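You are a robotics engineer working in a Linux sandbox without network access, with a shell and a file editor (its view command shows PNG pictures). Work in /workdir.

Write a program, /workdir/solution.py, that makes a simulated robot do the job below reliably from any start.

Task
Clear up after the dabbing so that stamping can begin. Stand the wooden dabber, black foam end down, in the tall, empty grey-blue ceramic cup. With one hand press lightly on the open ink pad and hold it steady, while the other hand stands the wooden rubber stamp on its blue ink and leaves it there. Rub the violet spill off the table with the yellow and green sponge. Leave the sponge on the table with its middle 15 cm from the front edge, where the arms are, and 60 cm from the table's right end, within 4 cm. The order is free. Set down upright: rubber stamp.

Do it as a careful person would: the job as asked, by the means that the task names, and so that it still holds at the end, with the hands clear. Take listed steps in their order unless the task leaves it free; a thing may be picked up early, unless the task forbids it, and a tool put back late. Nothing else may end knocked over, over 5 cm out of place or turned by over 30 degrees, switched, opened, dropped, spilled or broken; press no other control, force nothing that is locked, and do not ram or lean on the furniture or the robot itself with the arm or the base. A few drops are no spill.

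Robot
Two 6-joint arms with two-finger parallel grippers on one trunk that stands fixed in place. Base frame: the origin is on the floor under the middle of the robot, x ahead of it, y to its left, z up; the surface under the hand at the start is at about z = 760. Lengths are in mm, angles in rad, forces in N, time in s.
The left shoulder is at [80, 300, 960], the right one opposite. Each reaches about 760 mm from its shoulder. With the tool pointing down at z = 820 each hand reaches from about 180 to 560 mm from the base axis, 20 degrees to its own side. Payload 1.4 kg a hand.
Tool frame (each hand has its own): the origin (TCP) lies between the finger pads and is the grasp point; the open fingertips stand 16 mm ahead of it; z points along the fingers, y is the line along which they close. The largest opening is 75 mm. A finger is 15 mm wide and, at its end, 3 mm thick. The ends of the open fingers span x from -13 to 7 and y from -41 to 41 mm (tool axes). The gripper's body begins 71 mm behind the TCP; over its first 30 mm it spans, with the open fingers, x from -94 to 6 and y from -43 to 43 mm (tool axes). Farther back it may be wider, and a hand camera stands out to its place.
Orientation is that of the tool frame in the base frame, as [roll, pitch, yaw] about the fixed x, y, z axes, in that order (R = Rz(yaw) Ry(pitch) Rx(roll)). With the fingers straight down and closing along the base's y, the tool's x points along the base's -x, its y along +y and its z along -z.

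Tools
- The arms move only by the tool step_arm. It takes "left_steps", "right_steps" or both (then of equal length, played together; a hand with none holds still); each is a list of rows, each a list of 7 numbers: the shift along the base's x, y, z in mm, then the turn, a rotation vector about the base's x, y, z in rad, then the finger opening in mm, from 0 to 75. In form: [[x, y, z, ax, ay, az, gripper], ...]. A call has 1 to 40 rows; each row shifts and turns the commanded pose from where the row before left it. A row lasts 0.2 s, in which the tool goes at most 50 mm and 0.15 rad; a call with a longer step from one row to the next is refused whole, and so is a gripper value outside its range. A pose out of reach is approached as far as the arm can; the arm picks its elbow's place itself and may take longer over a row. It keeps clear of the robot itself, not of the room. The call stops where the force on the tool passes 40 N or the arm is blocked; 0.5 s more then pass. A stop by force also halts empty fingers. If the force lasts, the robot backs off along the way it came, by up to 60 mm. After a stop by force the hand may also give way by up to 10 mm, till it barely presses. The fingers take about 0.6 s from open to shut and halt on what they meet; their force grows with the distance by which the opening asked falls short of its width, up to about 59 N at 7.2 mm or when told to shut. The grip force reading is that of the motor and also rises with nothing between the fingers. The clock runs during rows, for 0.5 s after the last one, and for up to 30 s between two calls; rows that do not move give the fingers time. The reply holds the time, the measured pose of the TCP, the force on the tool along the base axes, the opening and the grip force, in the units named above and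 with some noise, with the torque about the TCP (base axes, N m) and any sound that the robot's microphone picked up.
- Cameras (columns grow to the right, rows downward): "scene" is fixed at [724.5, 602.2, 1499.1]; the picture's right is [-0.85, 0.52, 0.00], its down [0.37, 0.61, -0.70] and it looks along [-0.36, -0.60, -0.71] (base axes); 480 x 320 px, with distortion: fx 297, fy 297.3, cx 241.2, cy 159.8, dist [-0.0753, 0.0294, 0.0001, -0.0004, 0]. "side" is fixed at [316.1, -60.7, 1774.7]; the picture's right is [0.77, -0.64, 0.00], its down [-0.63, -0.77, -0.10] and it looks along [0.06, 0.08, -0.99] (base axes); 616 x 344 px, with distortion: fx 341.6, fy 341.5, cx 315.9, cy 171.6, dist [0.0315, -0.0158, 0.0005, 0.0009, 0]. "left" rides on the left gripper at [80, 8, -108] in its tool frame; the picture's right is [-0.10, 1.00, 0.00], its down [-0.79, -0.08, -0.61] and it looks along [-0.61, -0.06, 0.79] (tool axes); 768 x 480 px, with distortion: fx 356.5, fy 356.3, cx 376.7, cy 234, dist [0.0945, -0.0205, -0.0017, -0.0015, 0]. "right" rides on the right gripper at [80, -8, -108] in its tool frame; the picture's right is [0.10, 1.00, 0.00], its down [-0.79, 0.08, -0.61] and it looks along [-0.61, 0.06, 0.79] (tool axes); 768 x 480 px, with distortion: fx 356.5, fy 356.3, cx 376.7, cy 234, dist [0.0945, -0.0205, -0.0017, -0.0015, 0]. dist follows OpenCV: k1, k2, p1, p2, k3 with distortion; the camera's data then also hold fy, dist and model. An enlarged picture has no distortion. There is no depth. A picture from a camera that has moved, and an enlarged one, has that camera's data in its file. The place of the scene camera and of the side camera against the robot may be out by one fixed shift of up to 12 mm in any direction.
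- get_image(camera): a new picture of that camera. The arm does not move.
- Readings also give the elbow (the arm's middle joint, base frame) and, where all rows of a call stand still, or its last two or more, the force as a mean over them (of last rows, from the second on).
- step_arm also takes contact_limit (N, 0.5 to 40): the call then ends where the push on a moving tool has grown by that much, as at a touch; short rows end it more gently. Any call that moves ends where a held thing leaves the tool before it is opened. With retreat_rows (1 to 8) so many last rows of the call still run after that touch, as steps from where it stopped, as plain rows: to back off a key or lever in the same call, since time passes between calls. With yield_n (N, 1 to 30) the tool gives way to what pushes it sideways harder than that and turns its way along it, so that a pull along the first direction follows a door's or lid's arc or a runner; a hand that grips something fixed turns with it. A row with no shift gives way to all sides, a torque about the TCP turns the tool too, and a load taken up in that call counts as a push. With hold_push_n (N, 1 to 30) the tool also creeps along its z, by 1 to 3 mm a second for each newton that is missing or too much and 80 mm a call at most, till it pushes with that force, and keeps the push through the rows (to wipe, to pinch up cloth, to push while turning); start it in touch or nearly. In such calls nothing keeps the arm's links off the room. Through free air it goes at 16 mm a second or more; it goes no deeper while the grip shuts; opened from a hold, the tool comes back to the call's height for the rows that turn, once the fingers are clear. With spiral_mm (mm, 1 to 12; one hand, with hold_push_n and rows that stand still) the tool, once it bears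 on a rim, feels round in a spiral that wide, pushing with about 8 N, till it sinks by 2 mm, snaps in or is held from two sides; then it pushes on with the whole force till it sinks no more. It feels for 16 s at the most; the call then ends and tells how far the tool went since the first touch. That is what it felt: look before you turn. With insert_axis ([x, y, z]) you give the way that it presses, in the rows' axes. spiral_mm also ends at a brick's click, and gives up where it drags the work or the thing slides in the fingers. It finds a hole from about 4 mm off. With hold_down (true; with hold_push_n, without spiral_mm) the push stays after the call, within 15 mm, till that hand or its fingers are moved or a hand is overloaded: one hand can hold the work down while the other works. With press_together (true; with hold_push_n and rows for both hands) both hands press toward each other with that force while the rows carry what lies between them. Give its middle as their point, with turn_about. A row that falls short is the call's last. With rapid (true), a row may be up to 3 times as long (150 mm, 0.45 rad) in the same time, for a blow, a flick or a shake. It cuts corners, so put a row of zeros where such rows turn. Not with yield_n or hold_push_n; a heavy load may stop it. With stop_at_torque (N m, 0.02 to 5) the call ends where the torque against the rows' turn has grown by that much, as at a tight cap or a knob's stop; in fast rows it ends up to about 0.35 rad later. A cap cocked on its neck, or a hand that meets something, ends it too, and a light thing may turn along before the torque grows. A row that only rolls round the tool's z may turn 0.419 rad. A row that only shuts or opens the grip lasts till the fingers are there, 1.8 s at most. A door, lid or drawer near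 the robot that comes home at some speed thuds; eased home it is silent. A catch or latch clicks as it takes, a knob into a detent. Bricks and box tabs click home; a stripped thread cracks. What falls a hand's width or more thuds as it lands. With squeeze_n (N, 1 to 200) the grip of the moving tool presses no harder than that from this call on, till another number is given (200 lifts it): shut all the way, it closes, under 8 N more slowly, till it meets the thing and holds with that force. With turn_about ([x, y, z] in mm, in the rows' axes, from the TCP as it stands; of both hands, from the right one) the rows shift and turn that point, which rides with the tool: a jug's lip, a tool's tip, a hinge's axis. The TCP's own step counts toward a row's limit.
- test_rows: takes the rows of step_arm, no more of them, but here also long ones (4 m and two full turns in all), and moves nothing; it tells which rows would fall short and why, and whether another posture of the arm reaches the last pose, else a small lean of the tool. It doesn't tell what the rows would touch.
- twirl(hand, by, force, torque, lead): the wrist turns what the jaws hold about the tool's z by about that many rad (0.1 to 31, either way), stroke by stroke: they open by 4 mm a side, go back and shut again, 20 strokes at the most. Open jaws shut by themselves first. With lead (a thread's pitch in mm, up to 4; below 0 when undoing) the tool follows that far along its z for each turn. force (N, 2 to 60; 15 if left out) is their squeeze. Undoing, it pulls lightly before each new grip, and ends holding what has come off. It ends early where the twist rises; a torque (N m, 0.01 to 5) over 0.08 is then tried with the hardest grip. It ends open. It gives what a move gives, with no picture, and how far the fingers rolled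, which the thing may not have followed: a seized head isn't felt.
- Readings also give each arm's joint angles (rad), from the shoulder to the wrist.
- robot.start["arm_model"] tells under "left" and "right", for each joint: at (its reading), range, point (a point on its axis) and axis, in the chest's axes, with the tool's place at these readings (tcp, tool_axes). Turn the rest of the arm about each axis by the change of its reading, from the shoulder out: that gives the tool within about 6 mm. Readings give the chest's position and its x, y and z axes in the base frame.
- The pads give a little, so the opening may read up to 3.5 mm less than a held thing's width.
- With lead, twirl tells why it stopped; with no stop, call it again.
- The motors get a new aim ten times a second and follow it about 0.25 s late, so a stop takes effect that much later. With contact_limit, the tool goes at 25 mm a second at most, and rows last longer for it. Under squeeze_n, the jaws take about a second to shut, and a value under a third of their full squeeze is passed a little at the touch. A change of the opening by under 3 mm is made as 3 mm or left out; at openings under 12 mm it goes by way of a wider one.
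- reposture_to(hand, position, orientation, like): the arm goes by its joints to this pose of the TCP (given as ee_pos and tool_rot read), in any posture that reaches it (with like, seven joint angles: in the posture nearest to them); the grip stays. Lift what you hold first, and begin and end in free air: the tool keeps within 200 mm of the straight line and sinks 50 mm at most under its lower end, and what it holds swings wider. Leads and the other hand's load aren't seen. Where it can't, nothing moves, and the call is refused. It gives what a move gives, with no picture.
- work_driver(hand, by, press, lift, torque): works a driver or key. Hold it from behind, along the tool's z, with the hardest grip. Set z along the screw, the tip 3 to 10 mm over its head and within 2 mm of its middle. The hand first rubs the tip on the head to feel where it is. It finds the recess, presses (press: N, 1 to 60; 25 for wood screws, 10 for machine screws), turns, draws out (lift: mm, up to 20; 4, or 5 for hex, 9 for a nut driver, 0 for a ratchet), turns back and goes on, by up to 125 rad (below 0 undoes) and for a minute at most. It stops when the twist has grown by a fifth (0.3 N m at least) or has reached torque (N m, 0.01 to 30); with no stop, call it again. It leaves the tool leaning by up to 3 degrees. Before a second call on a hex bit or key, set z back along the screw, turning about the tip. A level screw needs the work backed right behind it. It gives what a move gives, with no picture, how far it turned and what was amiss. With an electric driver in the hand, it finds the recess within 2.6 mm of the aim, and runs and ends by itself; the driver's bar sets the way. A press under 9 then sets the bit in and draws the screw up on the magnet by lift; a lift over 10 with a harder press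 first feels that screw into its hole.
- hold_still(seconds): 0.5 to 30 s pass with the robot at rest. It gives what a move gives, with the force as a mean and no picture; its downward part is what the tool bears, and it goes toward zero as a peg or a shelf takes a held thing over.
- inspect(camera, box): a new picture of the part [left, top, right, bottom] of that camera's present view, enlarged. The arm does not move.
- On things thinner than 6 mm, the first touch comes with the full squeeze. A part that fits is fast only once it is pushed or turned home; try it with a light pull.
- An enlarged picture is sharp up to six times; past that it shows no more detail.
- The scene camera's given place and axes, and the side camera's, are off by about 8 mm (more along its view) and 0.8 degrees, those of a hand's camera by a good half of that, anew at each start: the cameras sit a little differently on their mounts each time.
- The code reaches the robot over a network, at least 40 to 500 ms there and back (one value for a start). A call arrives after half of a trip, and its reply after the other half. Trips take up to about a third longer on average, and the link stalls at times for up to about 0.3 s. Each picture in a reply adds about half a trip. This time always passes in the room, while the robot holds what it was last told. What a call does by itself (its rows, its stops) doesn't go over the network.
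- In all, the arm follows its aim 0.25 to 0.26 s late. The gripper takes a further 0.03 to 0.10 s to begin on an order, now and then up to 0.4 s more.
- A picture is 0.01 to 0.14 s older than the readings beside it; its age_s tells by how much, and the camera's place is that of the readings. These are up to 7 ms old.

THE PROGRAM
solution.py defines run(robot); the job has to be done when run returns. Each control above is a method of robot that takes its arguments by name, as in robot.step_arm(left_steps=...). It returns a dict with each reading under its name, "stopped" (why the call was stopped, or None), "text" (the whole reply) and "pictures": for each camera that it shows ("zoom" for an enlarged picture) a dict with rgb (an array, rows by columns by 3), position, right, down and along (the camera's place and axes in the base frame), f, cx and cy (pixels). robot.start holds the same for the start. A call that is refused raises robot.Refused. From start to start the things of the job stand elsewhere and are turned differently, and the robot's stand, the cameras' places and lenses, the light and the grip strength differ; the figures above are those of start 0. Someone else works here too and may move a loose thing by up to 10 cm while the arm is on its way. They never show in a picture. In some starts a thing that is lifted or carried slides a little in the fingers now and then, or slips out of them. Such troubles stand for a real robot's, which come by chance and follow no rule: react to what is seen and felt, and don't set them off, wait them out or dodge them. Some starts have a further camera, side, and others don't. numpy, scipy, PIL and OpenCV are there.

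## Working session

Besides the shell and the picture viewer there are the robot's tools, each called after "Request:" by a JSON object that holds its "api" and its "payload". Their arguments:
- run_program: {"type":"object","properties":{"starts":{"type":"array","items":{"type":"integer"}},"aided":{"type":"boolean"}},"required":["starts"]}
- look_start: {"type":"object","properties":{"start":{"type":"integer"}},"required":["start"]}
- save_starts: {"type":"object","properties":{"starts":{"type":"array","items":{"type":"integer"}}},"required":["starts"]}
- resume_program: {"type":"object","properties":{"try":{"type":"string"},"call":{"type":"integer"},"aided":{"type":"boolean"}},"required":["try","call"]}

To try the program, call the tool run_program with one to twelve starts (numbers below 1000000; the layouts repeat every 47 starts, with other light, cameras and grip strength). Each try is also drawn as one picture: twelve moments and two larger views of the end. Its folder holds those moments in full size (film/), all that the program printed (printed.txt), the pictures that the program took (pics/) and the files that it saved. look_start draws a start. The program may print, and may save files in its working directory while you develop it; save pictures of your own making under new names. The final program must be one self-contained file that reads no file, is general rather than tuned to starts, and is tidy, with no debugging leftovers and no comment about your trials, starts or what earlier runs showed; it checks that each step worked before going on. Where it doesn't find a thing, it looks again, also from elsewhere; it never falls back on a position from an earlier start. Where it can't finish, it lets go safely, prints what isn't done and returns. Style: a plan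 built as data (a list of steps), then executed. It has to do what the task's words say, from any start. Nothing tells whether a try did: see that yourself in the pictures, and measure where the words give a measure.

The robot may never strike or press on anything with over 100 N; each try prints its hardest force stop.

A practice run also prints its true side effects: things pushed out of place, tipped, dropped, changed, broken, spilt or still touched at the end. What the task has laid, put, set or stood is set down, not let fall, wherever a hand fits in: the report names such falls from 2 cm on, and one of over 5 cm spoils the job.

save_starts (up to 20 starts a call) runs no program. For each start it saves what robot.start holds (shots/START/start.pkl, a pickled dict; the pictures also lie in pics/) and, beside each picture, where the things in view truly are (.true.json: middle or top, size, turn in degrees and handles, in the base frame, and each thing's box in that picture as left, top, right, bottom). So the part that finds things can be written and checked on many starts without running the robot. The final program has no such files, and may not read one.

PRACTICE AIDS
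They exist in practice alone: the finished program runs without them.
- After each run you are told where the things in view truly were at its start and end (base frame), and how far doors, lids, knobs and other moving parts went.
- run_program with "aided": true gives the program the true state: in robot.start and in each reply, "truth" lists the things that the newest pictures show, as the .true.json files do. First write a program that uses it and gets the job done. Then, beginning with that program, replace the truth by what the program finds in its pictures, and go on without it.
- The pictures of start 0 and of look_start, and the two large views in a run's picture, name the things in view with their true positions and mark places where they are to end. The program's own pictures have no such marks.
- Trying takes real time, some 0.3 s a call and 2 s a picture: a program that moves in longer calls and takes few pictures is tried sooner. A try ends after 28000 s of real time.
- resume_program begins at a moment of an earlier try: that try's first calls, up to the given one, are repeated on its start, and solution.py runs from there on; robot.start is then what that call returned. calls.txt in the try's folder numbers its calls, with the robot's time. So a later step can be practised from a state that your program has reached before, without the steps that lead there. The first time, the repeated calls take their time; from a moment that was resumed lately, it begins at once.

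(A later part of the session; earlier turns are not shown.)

```bash
cd /workdir/dev; wc -l p*.py; cat p1_vision.py p2_arm.py
```

```text
  390 p1_vision.py
  171 p2_arm.py
  151 p3_find.py
   58 p3b_table.py
  275 p4_rig.py
  227 p5_eyes.py
  268 p6_handle.py
  457 p7_job.py
 1997 total
from collections import namedtuple
from contextlib import suppress
from functools import lru_cache
from itertools import chain

import cv2
import numpy as np
from scipy.spatial.distance import cdist
from scipy.spatial.transform import Rotation, Slerp

TABLE_Z = 760.0
UP = np.array([0.0, 0.0, 1.0])
FLAT = 1 - UP
rad = np.radians
norm = np.linalg.norm


# ---------------------------------------------------------------- geometry

def spin(vector):
    return Rotation.from_rotvec(np.array(vector, float)).as_matrix()


def spin_between(a, b):
    return Rotation.from_matrix(b @ np.swapaxes(a, -1, -2)).as_rotvec()


def level(angle):
    return np.stack([np.cos(angle), np.sin(angle), np.zeros_like(angle)], -1)


def bearing(vector):
    return float(np.arctan2(vector[1], vector[0]))


def wrap(angle, period=2 * np.pi):
    return (angle + period / 2) % period - period / 2


class Pose:
    """A place and a turn, or a whole row of them."""

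    def __init__(self, at, turn=None):
        at, turn = np.asarray(at, float), np.eye(3) if turn is None else turn
        count = np.broadcast_shapes(at.shape[:-1], turn.shape[:-2])
        self.at = np.broadcast_to(at, count + (3,))
        self.turn = np.broadcast_to(turn, count + (3, 3))

    @staticmethod
    def row(poses):
        return Pose(np.concatenate([p.at.reshape(-1, 3) for p in poses]),
                    np.concatenate([p.turn.reshape(-1, 3, 3) for p in poses]))

    def __len__(self):
        return len(self.at)

    def __getitem__(self, index):
        return Pose(self.at[index], self.turn[index])

    def __call__(self, points):
        points = np.asarray(points, float)
        at = self.at if points.ndim == 1 else self.at[..., None, :]
        return points @ np.swapaxes(self.turn, -1, -2) + at

    def __mul__(self, other):
        return Pose((self.turn @ other.at[..., None])[..., 0] + self.at, self.turn @ other.turn)

    def inverse(self):
        back = np.swapaxes(self.turn, -1, -2)
        return Pose(-(back @ self.at[..., None])[..., 0], back)

    def shifted(self, by):
        return Pose(self.at + by, self.turn)

    def swung(self, vector, pivot):
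        turn = spin(vector)
        return Pose(turn @ (self.at - pivot) + pivot, turn @ self.turn)

    @property
    def yaw(self):
        return bearing(self.turn[:, 0])


def on_table(xy, yaw=0.0):
    return Pose([xy[0], xy[1], TABLE_Z], spin(UP * yaw))


def all_round(place, step):
    """Upright poses at a place, turned in steps of so many degrees."""
    return Pose(place, spin(np.outer(rad(np.arange(0, 360, step)), UP)))


# ---------------------------------------------------------------- shapes of the things

def turned(*profile):
    """Points on a solid of revolution, from (radius, height) pairs."""
    ring = np.linspace(0, 2 * np.pi, 32, endpoint=False)
    return np.array([[r * np.cos(a), r * np.sin(a), z] for r, z in profile for a in ring])


def slab(length, width, low, high, corner, offset=0.0):
    """Points on a box with rounded upright edges."""
    points = []
    for k, (sx, sy) in enumerate([(1, 1), (-1, 1), (-1, -1), (1, -1)]):
        middle = np.array([sx * (length / 2 - corner), sy * (width / 2 - corner) + offset, 0])
        for angle in np.linspace(k, k + 1, 5) * np.pi / 2:
            points += [middle + corner * level(angle) + z * UP for z in (low, high)]
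    return np.array(points)


# Each thing is a list of convex parts with a colour; later parts cover earlier ones.
SHAPES = {
    "dabber": [("dark", turned((12.5, 0), (12.5, 20.5))),
               ("wood", turned((12.2, 20.5), (12.2, 24.5), (4.2, 28))),
               ("wood", turned((4.2, 28), (4.2, 100)))],
    "stamp": [("wood", np.vstack([slab(62, 32, 6, 16, 2), slab(59, 29, 4, 18, 1)])),
              ("wood", turned((8.5, 18), (7, 36))),
              ("wood", turned((7, 36), (15, 56), (15.7, 62), (14.5, 70), (7, 78)))],
    "cup": [("slate", turned((33, 0), (35, 95))),
            ("hollow", turned((30.5, 95)))],
    "pad": [("case", slab(110, 70, 0, 8, 3, 37)),
            ("case", slab(110, 72, 0, 16, 3, -36)),
            ("ink", slab(98, 60, 14, 14, 2, -36))],
    "sponge": [("foam", slab(93.5, 63, 0, 32, 8)),
               ("green", slab(93.5, 63, 25, 32, 8))],
}

INK = np.array([0.0, -36.0, 14.0])
CUP_FLOOR, CUP_RIM = 6.0, 95.0

# Colours against white: middle and half range of the hue in degrees, full strength, highest saturation.
HUES = {"wood": (-55, 14, 0.19, 3), "slate": (140, 22, 0.08, 0.34), "ink": (122, 18, 0.22, 3),
        "green": (-146, 25, 0.15, 3), "foam": (-115, 50, 0.15, 3), "violet": (50, 28, 0.12, 3)}


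# ---------------------------------------------------------------- pictures

def ramp(value, low, high):
    return np.clip((value - low) / (high - low), 0, 1)


def white_of(rgb):
    """The colour of the white surfaces that fill most of a whole picture."""
    pixels = cv2.resize(rgb, None, fx=0.25, fy=0.25, interpolation=cv2.INTER_AREA)
    pixels = pixels.reshape(-1, 3).astype(np.float32)
    pixels = pixels[pixels.max(1) < 252]
    light = pixels.mean(1)
    return np.median(pixels[light >= np.percentile(light, 60)], 0)


class View:
    """A picture with its camera, and maps of how much each pixel is of each colour."""

    def __init__(self, camera, picture, white=None):
        self.camera, self.rgb = camera, picture["rgb"]
        self.size = np.array(self.rgb.shape[1::-1])
        self.eye = Pose(picture["position"], np.column_stack([picture[k] for k in ("right", "down", "along")]))
        self.carrier, self.mount = self.eye, Pose(np.zeros(3))
        self.focal = np.array([picture["f"], picture.get("fy", picture["f"])])
        self.centre = np.array([picture["cx"], picture["cy"]])
        self.dist = np.array(picture.get("dist", np.zeros(5)), float)
        self.white = white_of(self.rgb) if white is None else white
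        self.open = np.ones(self.rgb.shape[:2], np.float32)
        smooth = cv2.GaussianBlur(self.rgb.astype(np.float32), (0, 0), 0.8)
        tone = np.log((smooth + 6) / (self.white + 6)).astype(np.float32)
        # An overexposed channel may be brighter than it reads, so it tells nothing against white.
        self.tone = tone + ramp(smooth, 240, 250) * (tone.max(2, keepdims=True) - tone)
        red, green, blue = np.moveaxis(self.tone, 2, 0)
        self.hue = np.degrees(np.arctan2(blue - green, red - green))
        self.chroma = np.hypot(red - green, blue - green)
        self.light = np.exp(self.tone.mean(2))
        self.maps = {}

    def colour(self, name):
        if name not in self.maps:
            if name == "dark":
                value = ramp(self.light, 0.66, 0.42) * ramp(self.chroma, 0.24, 0.14)
            elif name == "case":
                value = np.maximum(ramp(self.light, 0.72, 0.45), self.colour("ink"))
            elif name == "hollow":
                value = ramp(self.light, 0.75, 0.3) * ramp(self.chroma, 0.5, 0.38)
            else:
                middle, spread, strength, most = HUES[name]
                value = (ramp(np.abs(wrap(self.hue - middle, 360)), spread + 6, spread - 2)
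                         * ramp(self.chroma * self.light, 0.2 * strength, strength)
                         * ramp(self.chroma, 1.25 * most, most))
            self.maps[name] = value.astype(np.float32)
        return self.maps[name]

    def project(self, points):
        local = (np.asarray(points, float) - self.eye.at) @ self.eye.turn
        flat = np.clip(local[..., :2] / np.maximum(local[..., 2:], 5.0), -1.6, 1.6)
        x, y = flat[..., 0], flat[..., 1]
        k1, k2, p1, p2, k3 = self.dist
        r2 = x * x + y * y
        gain = 1 + r2 * (k1 + r2 * (k2 + r2 * k3))
        bent = np.stack([x * gain + 2 * p1 * x * y + p2 * (r2 + 2 * x * x),
                         y * gain + p1 * (r2 + 2 * y * y) + 2 * p2 * x * y], -1)
        return bent * self.focal + self.centre

    def rays(self, pixels):
        flat = ((np.asarray(pixels, float) - self.centre) / self.focal).reshape(-1, 1, 2)
        flat = cv2.undistortPoints(flat, np.eye(3), self.dist).reshape(-1, 2)
        rays = np.column_stack([flat, np.ones(len(flat))]) @ self.eye.turn.T
        return rays / norm(rays, axis=1, keepdims=True)

    def ground(self, pixels, height=0.0):
        """Where the pixels' rays meet a level plane above the table."""
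        rays = self.rays(pixels)
        return self.eye.at + rays * (TABLE_Z + height - self.eye.at[2]) / np.minimum(rays[:, 2:], -0.02)

    def sample(self, image, pixels):
        pixels = np.asarray(pixels, np.float32)
        rows = pixels.reshape(len(pixels), -1, 2)
        values = cv2.remap(image, rows[..., 0], rows[..., 1], cv2.INTER_LINEAR)
        return values.reshape(pixels.shape[:-1] + image.shape[2:])

    def scale(self, point):
        """Pixels to a millimetre at a point."""
        return self.focal[0] / max((point - self.eye.at) @ self.eye.turn[:, 2], 30.0)


# ---------------------------------------------------------------- fitting a shape to a picture

def outline(view, parts, pose, spacing):
    """Points along the visible outline of each part: (colour, own points, outward normals)."""
    pixels = [view.project(pose(points)).astype(np.float32) for _, points in parts]
    hulls = [cv2.convexHull(p, returnPoints=False).ravel() for p in pixels]
    result = []
    for i, (colour, points) in enumerate(parts):
        ring = np.append(hulls[i], hulls[i][0])
        steps = np.diff(pixels[i][ring], axis=0)
        lengths = norm(steps, axis=1) + 1e-6
        ends = np.cumsum(lengths)
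        marks = np.arange(spacing / 2, ends[-1], max(spacing, ends[-1] / 150))
        k = np.searchsorted(ends, marks)
        share = ((ends[k] - marks) / lengths[k])[:, None]
        own = points[ring[k]] * share + points[ring[k + 1]] * (1 - share)
        normals = np.column_stack([steps[k, 1], -steps[k, 0]]) / lengths[k, None]
        edge = view.project(pose(own))
        keep = np.ones(len(own), bool)
        for j, (other, _) in enumerate(parts):
            if j > i or (j < i and other == colour):
                hull = pixels[j][hulls[j]]
                probes = edge + normals * (1 if other == colour else -2)
                keep &= np.array([cv2.pointPolygonTest(hull, tuple(p), True) < -0.5 for p in probes], bool)
        if keep.any():
            result.append((colour, own[keep], normals[keep]))
    return result


def find_edges(view, colour, pixels, normals, reach):
    """For each outline point, how far along its normal the colour ends, and how clearly."""
    side = 3
    offsets = np.arange(-reach - side, reach + side + 1)
    lines = pixels[:, None] + offsets[:, None] * normals[:, None]
    values = view.sample(view.colour(colour), lines)
    shown = view.sample(view.open, lines)
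    kernel = np.array([[1.0] * side + [0.0] + [-1.0] * side], np.float32) / side
    steps = cv2.filter2D(values, -1, kernel)[:, side:-side]
    steps *= cv2.erode(shown, np.ones((1, 2 * side + 1), np.uint8))[:, side:-side] > 0.99
    offsets = offsets[side:-side]
    best = np.argmax(steps * (1 - 0.4 * np.abs(offsets) / reach), axis=1)
    clear = steps[np.arange(len(best)), best]
    near = offsets[best][:, None] + np.arange(-3.0, 3.01, 0.5)
    tones = np.exp(view.sample(view.tone, pixels[:, None] + near[..., None] * normals[:, None]))
    change = tones[:, -1] - tones[:, 0]
    slope = np.maximum(np.einsum("ijk,ik->ij", np.diff(tones, axis=1), change), 0) ** 2 + 1e-12
    exact = (slope * (near[:, 1:] - 0.25)).sum(1) / slope.sum(1)
    return exact, ramp(clear, 0.15, 0.5)


def middle_of(parts):
    points = np.vstack([points for _, points in parts])
    return (points.min(0) + points.max(0)) / 2


def fit_outline(view, parts, pose, covariance, start=np.zeros(3), reaches=(14, 10, 6, 4, 3, 3)):
    """The shift and the turn about its middle that lay a shape's outline on the edges seen.

    Takes the covariance of these six numbers; gives them, their new covariance and the fitted pose.
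    """
    middle = pose(middle_of(parts))
    root = np.linalg.cholesky(covariance)
    numbers = np.linalg.solve(root, np.append(start, np.zeros(3)))
    weighted = np.zeros((1, 6))

    def placed(values):
        change = root @ values
        return pose.swung(change[3:], middle).shifted(change[:3])

    for reach in reaches:
        found = []
        for colour, own, normals in outline(view, parts, placed(numbers), 3.0):
            pixels = view.project(placed(numbers)(own))
            shift, clear = find_edges(view, colour, pixels, normals, reach)
            found.append((own, normals, pixels + shift[:, None] * normals, clear))
        if not found:
            break
        own, normals, edges, clear = (np.concatenate(x) for x in zip(*found))
        trust = clear * min(1.0, 40 / max(clear.sum(), 1))

        def errors(values):
            return ((view.project(placed(values)(own)) - edges) * normals).sum(1)

        for _ in range(2):
            now = errors(numbers)
            weight = np.sqrt(trust / (1 + (now / (0.3 * reach)) ** 2)) / (0.25 * reach)
            weighted = 100 * weight[:, None] * np.column_stack([errors(numbers + n) - now for n in np.eye(6) / 100])
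            numbers = numbers - np.linalg.solve(weighted.T @ weighted + np.eye(6), weighted.T @ (weight * now) + numbers)
    return root @ numbers, root @ np.linalg.solve(weighted.T @ weighted + np.eye(6), root.T), placed(numbers)


def agreement(view, parts, pose):
    """How well the picture shows a shape at a pose (0 to 1), and how much of it is in view."""
    gap = np.clip(2.5 * view.scale(pose.at), 1.0, 3.0)
    scores, shown = {}, {}
    for colour, own, normals in outline(view, parts, pose, 2.0):
        pairs = view.project(pose(own))[:, None] + np.array([-gap, gap + 0.5])[:, None] * normals[:, None]
        inside, outside = view.sample(view.colour(colour), pairs).T
        seen = view.sample(view.open, pairs).min(1) > 0.99
        scores.setdefault(colour, []).extend(ramp(inside - outside, 0.05, 0.45)[seen])
        shown.setdefault(colour, []).extend(seen)
    means = [np.mean(scores[colour]) for colour in scores if np.mean(shown[colour]) > 0.3]
    if not means:
        return 0.0, 0.0
    return float(0.5 * np.mean(means) + 0.5 * np.min(means)), float(np.concatenate(list(shown.values())).mean())


def slide_shape(view, parts, pose, span):
    """Slides a shape over the picture by up to span pixels; gives the best overlap and its pose."""
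    pixels = [view.project(pose(points)) for _, points in parts]
    every = np.vstack(pixels)
    shrink = max(1.0, np.ptp(every, axis=0).max() / 44)
    corner = every.min(0) - 4 * shrink
    size = np.ceil(np.ptp(every, axis=0) / shrink).astype(int) + 9
    margin = int(np.ceil(span / shrink))
    warp = np.array([[shrink, 0, corner[0] - margin * shrink], [0, shrink, corner[1] - margin * shrink]])
    total = 0.0
    colours = list(dict.fromkeys(colour for colour, _ in parts))
    for colour in colours:
        mask = np.zeros(size[::-1], np.uint8)
        for (other, _), p in zip(parts, pixels):
            if other == colour or (colour, other) == ("dark", "wood"):
                hull = cv2.convexHull(np.round((p - corner) / shrink * 16).astype(np.int32))
                cv2.fillConvexPoly(mask, hull, 255 * (other == colour), cv2.LINE_8, 4)
        inner = (mask > 0).astype(np.float32)
        ring = cv2.dilate(inner, np.ones((7, 7), np.uint8)) - inner
        window = cv2.warpAffine(view.colour(colour) * view.open, warp, tuple(size + 2 * margin),
                                flags=cv2.INTER_LINEAR | cv2.WARP_INVERSE_MAP)
        kernel = inner / max(inner.sum(), 1) - 0.8 * ring / max(ring.sum(), 1)
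        total = total + cv2.matchTemplate(window, kernel, cv2.TM_CCORR) / len(colours)
    _, best, _, place = cv2.minMaxLoc(total)
    middle = pose(middle_of(parts))
    old = view.project(middle)
    rays = view.rays([old, old + (np.array(place) - margin) * shrink])
    return best, pose.shifted((rays[1] - rays[0]) * norm(middle - view.eye.at))


# ---------------------------------------------------------------- the fingers in a hand's picture

# Sections of a finger along the tool's z: (z, far side in x, thickness).
FINGER = [(15.5, -5, 2.5), (5, -14.5, 4.0), (-14, -27.5, 7.7), (-35, -41, 17.3), (-52, -52, 22.3)]


def finger_parts(opening):
    parts = []
    for sign in (-1, 1):
        sections = [[[7, sign * opening / 2, z], [7, sign * (opening / 2 + thick), z],
                     [far, sign * opening / 2, z]] for z, far, thick in FINGER]
        parts += [("dark", np.array(a + b, float)) for a, b in zip(sections, sections[1:])]
    return parts


def hide(view, parts, pose, border=3):
    """Marks what a shape covers as not seen."""
    for _, points in parts:
        hull = cv2.convexHull(np.round(view.project(pose(points))).astype(np.int32))
        cv2.fillConvexPoly(view.open, hull, 0.0)
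        cv2.polylines(view.open, [hull], True, 0.0, 2 * border)


def measure_mount(view, tool, opening):
    """Where a hand's camera sits on the tool, judged from the fingers if they are clear."""
    parts = finger_parts(opening)
    view.open[int(0.7 * view.size[1]):] = 0
    change, _, pose = fit_outline(view, parts, tool, np.diag([12.0] * 3 + [0.003] * 3) ** 2,
                                  reaches=(30, 20, 12, 8, 5, 3, 3))
    clear = agreement(view, parts, pose)[0] > 0.5 and norm(change) < 24
    return (pose if clear else tool).inverse() * view.eye
from p1_vision import *


# ---------------------------------------------------------------- the arms' kinematics

SIDE = {"left": 1.0, "right": -1.0}
OTHER = {"left": "right", "right": "left"}
UPPER_ARM, FOREARM, WRIST, HAND, TCP_OFFSET, ELBOW_OFFSET = 263.95, 252.2, 74.1, 166.1, 44.2, 0.2403
# Usable ranges of base yaw, shoulder, elbow, wrist pitch, wrist yaw and roll.
# The elbow stays bent, as its friction reads as a large force when it is straight.
JOINT_LOW = np.array([-2.3, -1.2, 0.61, -1.53, -1.39, -2.05])
JOINT_HIGH = np.array([2.3, 2.0, 2.94, 1.53, 1.39, 2.05])
SOFTNESS = np.array([1, 1, 1, 5, 5, 5])


def aimed(heading, tilt, roll=0.0):
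    """Tool turns whose z leans by tilt from straight down toward heading, then rolled about z."""
    angles = np.stack(np.broadcast_arrays(heading, np.pi - np.asarray(tilt), roll), -1)
    return Rotation.from_euler("ZYZ", angles).as_matrix()


def arm_base(hand):
    return np.array([60.0, 300.0 * SIDE[hand], 960.0])


def joints_for(hand, tools):
    """Joint angles, elbow up, for a row of tool poses; a pose too far away gets a straight elbow."""
    x, z = tools.turn[:, :, 0], tools.turn[:, :, 2]
    wrist = tools.at - HAND * z - TCP_OFFSET * x - arm_base(hand)
    yaw = np.arctan2(wrist[:, 1], wrist[:, 0])
    across = level(yaw + np.pi / 2)
    pitch = np.arctan2((z * level(yaw)).sum(1), z[:, 2]) % (2 * np.pi)
    out = norm(wrist[:, :2], axis=1) - 20 - WRIST * np.sin(pitch)
    rise = wrist[:, 2] - WRIST * np.cos(pitch)
    bend = np.arccos(np.clip((out ** 2 + rise ** 2 - UPPER_ARM ** 2 - FOREARM ** 2)
                             / (2 * UPPER_ARM * FOREARM), -1, 1))
    shoulder = np.arctan2(out, rise) - np.arctan2(FOREARM * np.sin(bend), UPPER_ARM + FOREARM * np.cos(bend))
    elbow = bend + ELBOW_OFFSET
    unrolled = np.cos(pitch)[:, None] * level(yaw) - np.sin(pitch)[:, None] * UP
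    roll = np.arctan2((x * np.cross(z, unrolled)).sum(1), (x * unrolled).sum(1))
    sideways = np.arcsin(np.clip((z * across).sum(1), -1, 1))
    return np.column_stack([yaw, shoulder, elbow, pitch - shoulder - elbow, sideways, roll])


def links_for(hand, joints):
    """The tool poses, and the shoulder, elbow, wrist and wrist motor, for a row of joint angles."""
    yaw, shoulder, elbow, wrist, sideways, roll = joints.T
    ahead = level(yaw)

    def along(angle):
        return np.sin(angle)[:, None] * ahead + np.cos(angle)[:, None] * UP

    pitch = shoulder + elbow + wrist
    points = [arm_base(hand) + 20 * ahead]
    points.append(points[-1] + UPPER_ARM * along(shoulder))
    points.append(points[-1] + FOREARM * along(shoulder + elbow - ELBOW_OFFSET))
    centre = points[-1] + WRIST * along(pitch)
    unrolled = along(pitch + np.pi / 2)
    points.append(centre - 55 * unrolled)
    z = np.cos(sideways)[:, None] * along(pitch) + np.sin(sideways)[:, None] * level(yaw + np.pi / 2)
    x = np.cos(roll)[:, None] * unrolled + np.sin(roll)[:, None] * np.cross(z, unrolled)
    return Pose(centre + HAND * z + TCP_OFFSET * x, np.stack([x, np.cross(z, x), z], -1)), points


def nudged(hand, tools, offsets):
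    """Where a tool pose, or a row of them, gets to if the joints turn a little further."""
    joints = joints_for(hand, Pose.row([tools]))
    moved = links_for(hand, joints + offsets)[0] * links_for(hand, joints)[0].inverse() * tools
    return moved[0] if tools.at.ndim == offsets.ndim == 1 else moved


def leverage(hand, tool):
    """How the turn of each joint shifts and turns the tool."""
    moved = nudged(hand, tool, 1e-4 * np.eye(6))
    return np.hstack([moved.at - tool.at, spin_between(tool.turn, moved.turn)]).T / 1e-4


def give(hand, tool):
    """How the soft joints let the tool give way to a force, up to a factor."""
    levers = leverage(hand, tool)[:3]
    return (levers * SOFTNESS) @ levers.T


def sinking(hand, tool):
    """The shift, 1 mm deep, to command for a push straight down: the soft joints give way aslant."""
    way = give(hand, tool)[2]
    return -way / way[2]


def joint_slack(joints):
    return np.minimum(joints - JOINT_LOW, JOINT_HIGH - joints).min(1)


# ---------------------------------------------------------------- keeping clear

@lru_cache(maxsize=None)
def gripper_balls(opening):
    """Balls (x, y, z, radius in the tool frame) that fill the gripper; the fingertips come first."""
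    sections = [(13.5, (4.5, -3), 1.2, 2.5), (3, (3.5, -5, -13), 2, 3.5), (-12, (2, -12, -26), 4, 5),
                (-28, (-2, -20, -42), 7, 9), (-46, (-6, -30, -55, -78), 11, 13),
                (-62, (-8, -32, -56, -80), 13, 14)]
    balls = [(x, sign * (opening / 2 + out), z, radius)
             for z, xs, out, radius in sections for x in xs for sign in (-1, 1)]
    balls += [(x, y, -74, 17) for x in (-10, -44, -78) for y in (-27, 0, 27)]
    balls += [(-44, 0, z, 33) for z in (-105, -135, -170)] + [(-80, 0, -98, 20)]
    balls += [(x, 0, -116, 8) for x in (5, 25, 45, 62)] + [(85, 0, -114, 22)]
    return np.array(balls, float)


TIP_BALLS, FINGER_BALLS = 10, 22


def arm_balls(hand, joints, tools, opening):
    """The middles and radii of balls that fill an arm, for a row of joint angles and tool poses."""
    shoulder, elbow, wrist, motor = links_for(hand, joints)[1]
    own = gripper_balls(opening)
    links = [motor, wrist, elbow, (shoulder + elbow) / 2] + [wrist + (elbow - wrist) * s for s in (0.25, 0.5, 0.75)]
    return (np.concatenate([tools(own[:, :3]), np.stack(links, 1)], 1),
            np.append(own[:, 3], [42, 48, 50, 45, 45, 45, 45]))


def solids_of(parts):
    """Each part as a box with rounded upright edges: (middle, half sizes, corner radius)."""
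    solids = []
    for _, points in parts:
        middle, half = (points.max(0) + points.min(0)) / 2, np.ptp(points, axis=0) / 2
        spare = norm(half[:2]) - norm((points - middle)[:, :2], axis=1).max()
        solids.append((middle, half, min(spare / (np.sqrt(2) - 1), half[:2].min())))
    return solids


SOLIDS = {name: solids_of(parts) for name, parts in SHAPES.items()}
SOLIDS["clutter"] = [(np.array([560.0, -800.0, 90.0]), np.array([320.0, 320.0, 90.0]), 0.0)]
# The robot's trunk, beam, mast and arm bases, with the room that its own guard keeps round them.
SOLIDS["stand"] = [(np.array([x, y, top / 2]), np.array([deep, wide, top / 2]), corner) for x, y, deep, wide, top, corner in
                   [(0, 0, 168, 390, 850, 0), (0, 0, 110, 390, 880, 0), (0, 0, 45, 45, 1750, 45),
                    (60, 300, 68, 68, 1000, 68), (60, -300, 68, 68, 1000, 68)]]


def outside(a, b):
    """The distance to a right-angled corner, from those to its two sides."""
    return np.sqrt(np.maximum(a, 0) ** 2 + np.maximum(b, 0) ** 2) + np.minimum(np.maximum(a, b), 0)


def distance_to(name, pose, points):
    """How far points lie from a thing."""
    x, y, z = np.moveaxis((points - pose.at) @ pose.turn, -1, 0)
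    nearest = np.inf
    for middle, half, corner in SOLIDS[name]:
        long, wide = np.abs(x - middle[0]) - half[0] + corner, np.abs(y - middle[1]) - half[1] + corner
        nearest = np.minimum(nearest, outside(outside(long, wide) - corner, np.abs(z - middle[2]) - half[2]))
    return nearest


def shape_points(name, count=60):
    points = np.vstack([points for _, points in SHAPES[name]])
    return points[np.linspace(0, len(points) - 1, count).astype(int)]


def ball_gap(middles, radii, others, far=60.0):
    """The gap between each set of balls in a row and one other set, as far as it matters."""
    centres, sizes = others
    gaps = np.full(middles.shape[:2], far)
    for group in np.array_split(np.arange(len(centres)), 1 + len(centres) // 30):
        middle = centres[group].mean(0)
        reach = (norm(centres[group] - middle, axis=1) + sizes[group]).max() + radii + far
        near = np.einsum("ijk,ijk->ij", middles - middle, middles - middle) < reach ** 2
        if near.any():
            found = (cdist(centres[group], middles[near]) - sizes[group, None]).min(0)
            gaps[near] = np.minimum(gaps[near], found - np.broadcast_to(radii, near.shape)[near])
    return gaps.min(1)
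```

```bash
cd /workdir/dev; cat p3_find.py p3b_table.py
```

```text
from p2_arm import *


# ---------------------------------------------------------------- finding things in a picture

def resting(name, turn):
    """The pose of a thing that lies on a level plane through the origin, turned so."""
    points = np.vstack([points for _, points in SHAPES[name]]) @ turn.T
    return Pose(-np.append((points.min(0) + points.max(0))[:2] / 2, points[:, 2].min()), turn)


# The ways in which each thing can rest, upright first, each with the turn after which it looks the same.
RESTS = {
    "dabber": [(Pose(np.zeros(3)), 0), (resting("dabber", spin([0, rad(96), 0])), 2 * np.pi)],
    "stamp": [(Pose(np.zeros(3)), np.pi), (resting("stamp", spin([rad(90), 0, 0])), 2 * np.pi),
              (resting("stamp", spin([0, rad(109), 0])), 2 * np.pi)],
    "cup": [(Pose(np.zeros(3)), 0)],
    "pad": [(Pose(np.zeros(3)), 2 * np.pi)],
    "sponge": [(Pose(np.zeros(3)), np.pi), (resting("sponge", spin([np.pi, 0, 0])), np.pi)],
}
MIDDLE = {name: middle_of(parts) for name, parts in SHAPES.items()}


def candidates(view, name, around, radius, rests, count):
    """The likeliest places of a thing on the table near a point: (overlap, pose)."""
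    step = max(35.0, 0.13 * norm(view.eye.at - around))
    reach = np.arange(-(radius // step), radius // step + 1) * step
    seeds = np.array([around + [x, y, 0] for x in reach for y in reach if np.hypot(x, y) <= radius])
    pixels = view.project(seeds + 30 * UP)
    found = []
    for seed in seeds[((pixels > -25) & (pixels < view.size + 25)).all(1)]:
        for rest, period in rests:
            for yaw in np.arange(0, period + 0.01, rad(24)):
                score, pose = slide_shape(view, SHAPES[name], on_table(seed, yaw) * rest, 0.8 * step * view.scale(seed))
                middle = view.ground(view.project(pose(MIDDLE[name])), rest(MIDDLE[name])[2])[0]
                found.append((score, pose.shifted(middle - pose(MIDDLE[name])), middle))
    best = []
    for score, pose, middle in sorted(found, key=lambda item: -item[0]):
        if len(best) < count and all(norm(middle - other(MIDDLE[name])) > 30 or pose.turn[2] @ other.turn[2] < 0.9
                                     for _, other in best):
            best.append((score, pose))
    return best


class Belief:
    """Where the things stand and how far each camera is off, with their joint covariance: a Kalman filter.

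    A camera is off by a shift and a turn. For a hand these change from pose to pose, and come on top of
    what the lasting offsets of its six joints bring about.
    """

    FIXED_ERROR = np.array([11.0] * 3 + [0.014] * 3)
    HAND_ERROR = np.array([2.5] * 3 + [0.009] * 3 + [0.022, 0.03, 0.036, 0.048, 0.048, 0.032])

    def __init__(self):
        cameras = dict(left=self.HAND_ERROR, right=self.HAND_ERROR, scene=self.FIXED_ERROR, side=self.FIXED_ERROR)
        sizes = {**cameras, **dict.fromkeys(SHAPES, np.ones(3))}
        ends = np.cumsum([len(size) for size in sizes.values()])
        self.slot = {name: np.arange(end - len(sizes[name]), end) for name, end in zip(sizes, ends)}
        self.covariance = np.diag(np.concatenate(list(sizes.values())) ** 2)
        self.error = {camera: np.zeros(len(size)) for camera, size in cameras.items()}
        self.things, self.lost = {}, set(SHAPES)
        for hand in SIDE:
            # The offsets all but cancel at the fingertips in the middle of the arm's range.
            effect = np.zeros((3, len(self.covariance)))
            effect[:, self.slot[hand][6:]] = leverage(hand, Pose([430, 250 * SIDE[hand], 820], aimed(0, 0)))[:3]
            shared = effect @ self.covariance
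            self.covariance -= shared.T @ np.linalg.solve(shared @ effect.T + 16 * np.eye(3), shared)

    def middle(self, name):
        return self.things[name](MIDDLE[name])

    def doubt(self, name):
        return np.sqrt(self.covariance.diagonal()[self.slot[name][:2]].sum())

    def as_true(self, camera, poses):
        """The true poses of a fixed camera or of a hand's tool, from those that are read."""
        error = self.error[camera]
        poses = nudged(camera, poses, error[6:]) if camera in SIDE else poses
        return Pose(poses.at + error[:3], spin(error[3:6]) @ poses.turn)

    def as_read(self, hand, tools):
        error = self.error[hand]
        return nudged(hand, Pose(tools.at - error[:3], spin(-error[3:6]) @ tools.turn), -error[6:])

    def correct(self, view):
        view.eye = self.as_true(view.camera, view.carrier) * view.mount

    def loosen(self, name, keep, size):
        """Keeps only a share of what is known about a camera or thing whose errors have that size."""
        slot = self.slot[name]
        self.covariance[slot] *= keep[:, None]
        self.covariance[:, slot] *= keep
        self.covariance[slot, slot] += (1 - keep ** 2) * size ** 2

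    def moved(self, hand, amount):
        keep = np.repeat([0.5, 0.998], 6) ** amount
        self.loosen(hand, keep, self.HAND_ERROR)
        self.error[hand] = self.error[hand] * keep

    def put(self, name, pose, doubt):
        self.things[name] = pose
        self.loosen(name, np.zeros(3), np.array([doubt, doubt, min(doubt / 60, 0.3)]))

    def lose(self, name, pose):
        """A thing has fallen from that pose, to somewhere below it."""
        self.put(name, on_table(pose(MIDDLE[name])), 80)
        self.lost.add(name)

    def effect(self, view, point):
        """How the errors of a view's camera shift and turn what it shows at a point."""
        effect = np.zeros((6, len(self.covariance)))
        swing = -np.eye(6)
        swing[:3, 3:] = np.cross(np.eye(3), point - view.carrier.at)
        effect[:, self.slot[view.camera][:6]] = swing
        if view.camera in SIDE:
            effect[:, self.slot[view.camera][6:]] = swing @ leverage(view.camera, view.carrier)
        return effect

    def variance(self, view, point, way):
        """How unsure a view leaves the place of a point on the table, along a way."""
        ray = point - view.eye.at
        effect = (way - UP * (way @ ray) / ray[2]) @ self.effect(view, point)[:3]
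        return effect @ self.covariance @ effect + (norm(ray) / ray[2] / view.scale(point)) ** 2

    def sight(self, view, name):
        """Looks for a thing where it is expected; if it is there, takes that in and tells how well it was seen."""
        parts, pose, middle = SHAPES[name], self.things[name], self.middle(name)
        self.correct(view)
        effect = self.effect(view, middle)
        effect[:, self.slot[name]] = np.eye(6)[:, [0, 1, 5]]
        along = np.append(middle - view.eye.at, np.zeros(3)) * 0.015
        inexact = np.diag([0.8] * 3 + [0.06 if name == "cup" else 0.02] * 3) ** 2 + np.outer(along, along)
        expected = effect @ self.covariance @ effect.T + inexact
        span = 2 * np.sqrt(expected.diagonal()[:3].sum()) * view.scale(middle)
        start = slide_shape(view, parts, pose, span)[1].at - pose.at
        change, left, fitted = fit_outline(view, parts, pose, expected, start)
        score, shown = agreement(view, parts, fitted)
        self.last = (name, score, shown, change @ np.linalg.solve(expected, change), change, fitted)
        if score < (0.45 if name == "cup" else 0.55) or shown < 0.3 or change @ np.linalg.solve(expected, change) > 30:
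            return 0.0
        gain = np.linalg.solve(expected, effect @ self.covariance).T
        self.covariance = self.covariance - gain @ (expected - left) @ gain.T
        change = gain @ change
        self.error = {camera: error + change[self.slot[camera]] for camera, error in self.error.items()}
        for other, pose in self.things.items():
            x, y, yaw = change[self.slot[other]]
            self.things[other] = pose.swung(UP * yaw, self.middle(other)).shifted([x, y, 0])
        self.correct(view)
        self.lost.discard(name)
        return score * shown
from p3_find import *


# ---------------------------------------------------------------- the table and the spill

def patch(frame, xs, ys):
    """A grid of points on the table, along the axes of a pose."""
    x, y = np.meshgrid(xs, ys, indexing="ij")
    return frame(np.stack([x, y, np.zeros(x.shape)], -1))


def overhead(view, image, points):
    """What a view's image holds at points on the table, and which of them it shows."""
    pixels = view.project(points)
    ahead = (points - view.eye.at) @ view.eye.turn[:, 2] > 0.45 * norm(points - view.eye.at, axis=-1)
    return view.sample(image, pixels), ahead & (view.sample(view.open, pixels) > 0.99)


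def find_edge(views, frame, across, along, turns):
    """Finds where the light table top gives way to the darker floor.

    Tries lines near the frame's y axis, with the table toward its x. Gives the length of edge seen
    and a frame on the best line.
    """
    best = (0.0, frame)
    step = across[1] - across[0]
    for turn in turns:
        tried = frame.swung(UP * turn, frame.at)
        points, length = patch(tried, across, along), 0.0
        for view in views:
            light, seen = overhead(view, view.light, points)
            inner, outer = np.minimum(light[4:-2], light[6:]), np.maximum(light[2:-4], light[:-6])
            clear = ramp(inner, 0.72, 0.88) * ramp(light[4:-2] - light[2:-4], 0.02, 0.09) * ramp(inner - outer, 0.0, 0.07)
            clear *= 0.4 + 0.6 * ramp(outer, 0.4, 0.6)
            length = length + (clear * (seen[6:] & seen[:-6])).sum(1) * (along[1] - along[0])
        length = np.convolve(length, [0.3, 0.4, 0.3], "same")
        if length.max() > best[0]:
            best = (length.max(), tried * Pose([across[3] + step * np.argmax(length), 0, 0]))
    return best


def find_stains(view, area):
    """Which points of a 2 mm grid on the table are violet, which are darker than their surroundings, and which are seen."""
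    violet, seen = overhead(view, view.colour("violet"), area)
    light = np.where(seen, overhead(view, view.light, area)[0], 0).astype(np.float32)
    around = cv2.morphologyEx(cv2.blur(light, (3, 3)), cv2.MORPH_CLOSE, np.ones((21, 21), np.uint8))
    sharp = cv2.morphologyEx(light, cv2.MORPH_GRADIENT, np.ones((5, 5), np.uint8)) > 0.08 * around
    seen = cv2.erode(seen.astype(np.uint8), np.ones((5, 5), np.uint8)) > 0
    return (violet > 0.45) & seen, (light < 0.9 * around) & sharp & seen, seen


def find_spill(view, area):
    """The points of a grid on the table that lie in its largest violet blot."""
    violet, seen = overhead(view, view.colour("violet"), area)
    marked = ((violet > 0.45) & seen).astype(np.uint8)
    count, labels = cv2.connectedComponents(cv2.dilate(marked, np.ones((5, 5), np.uint8)))
    blots = [area[(labels == k) & (marked > 0)] for k in range(1, count)]
    return max(blots, key=len, default=np.zeros((0, 3)))
```

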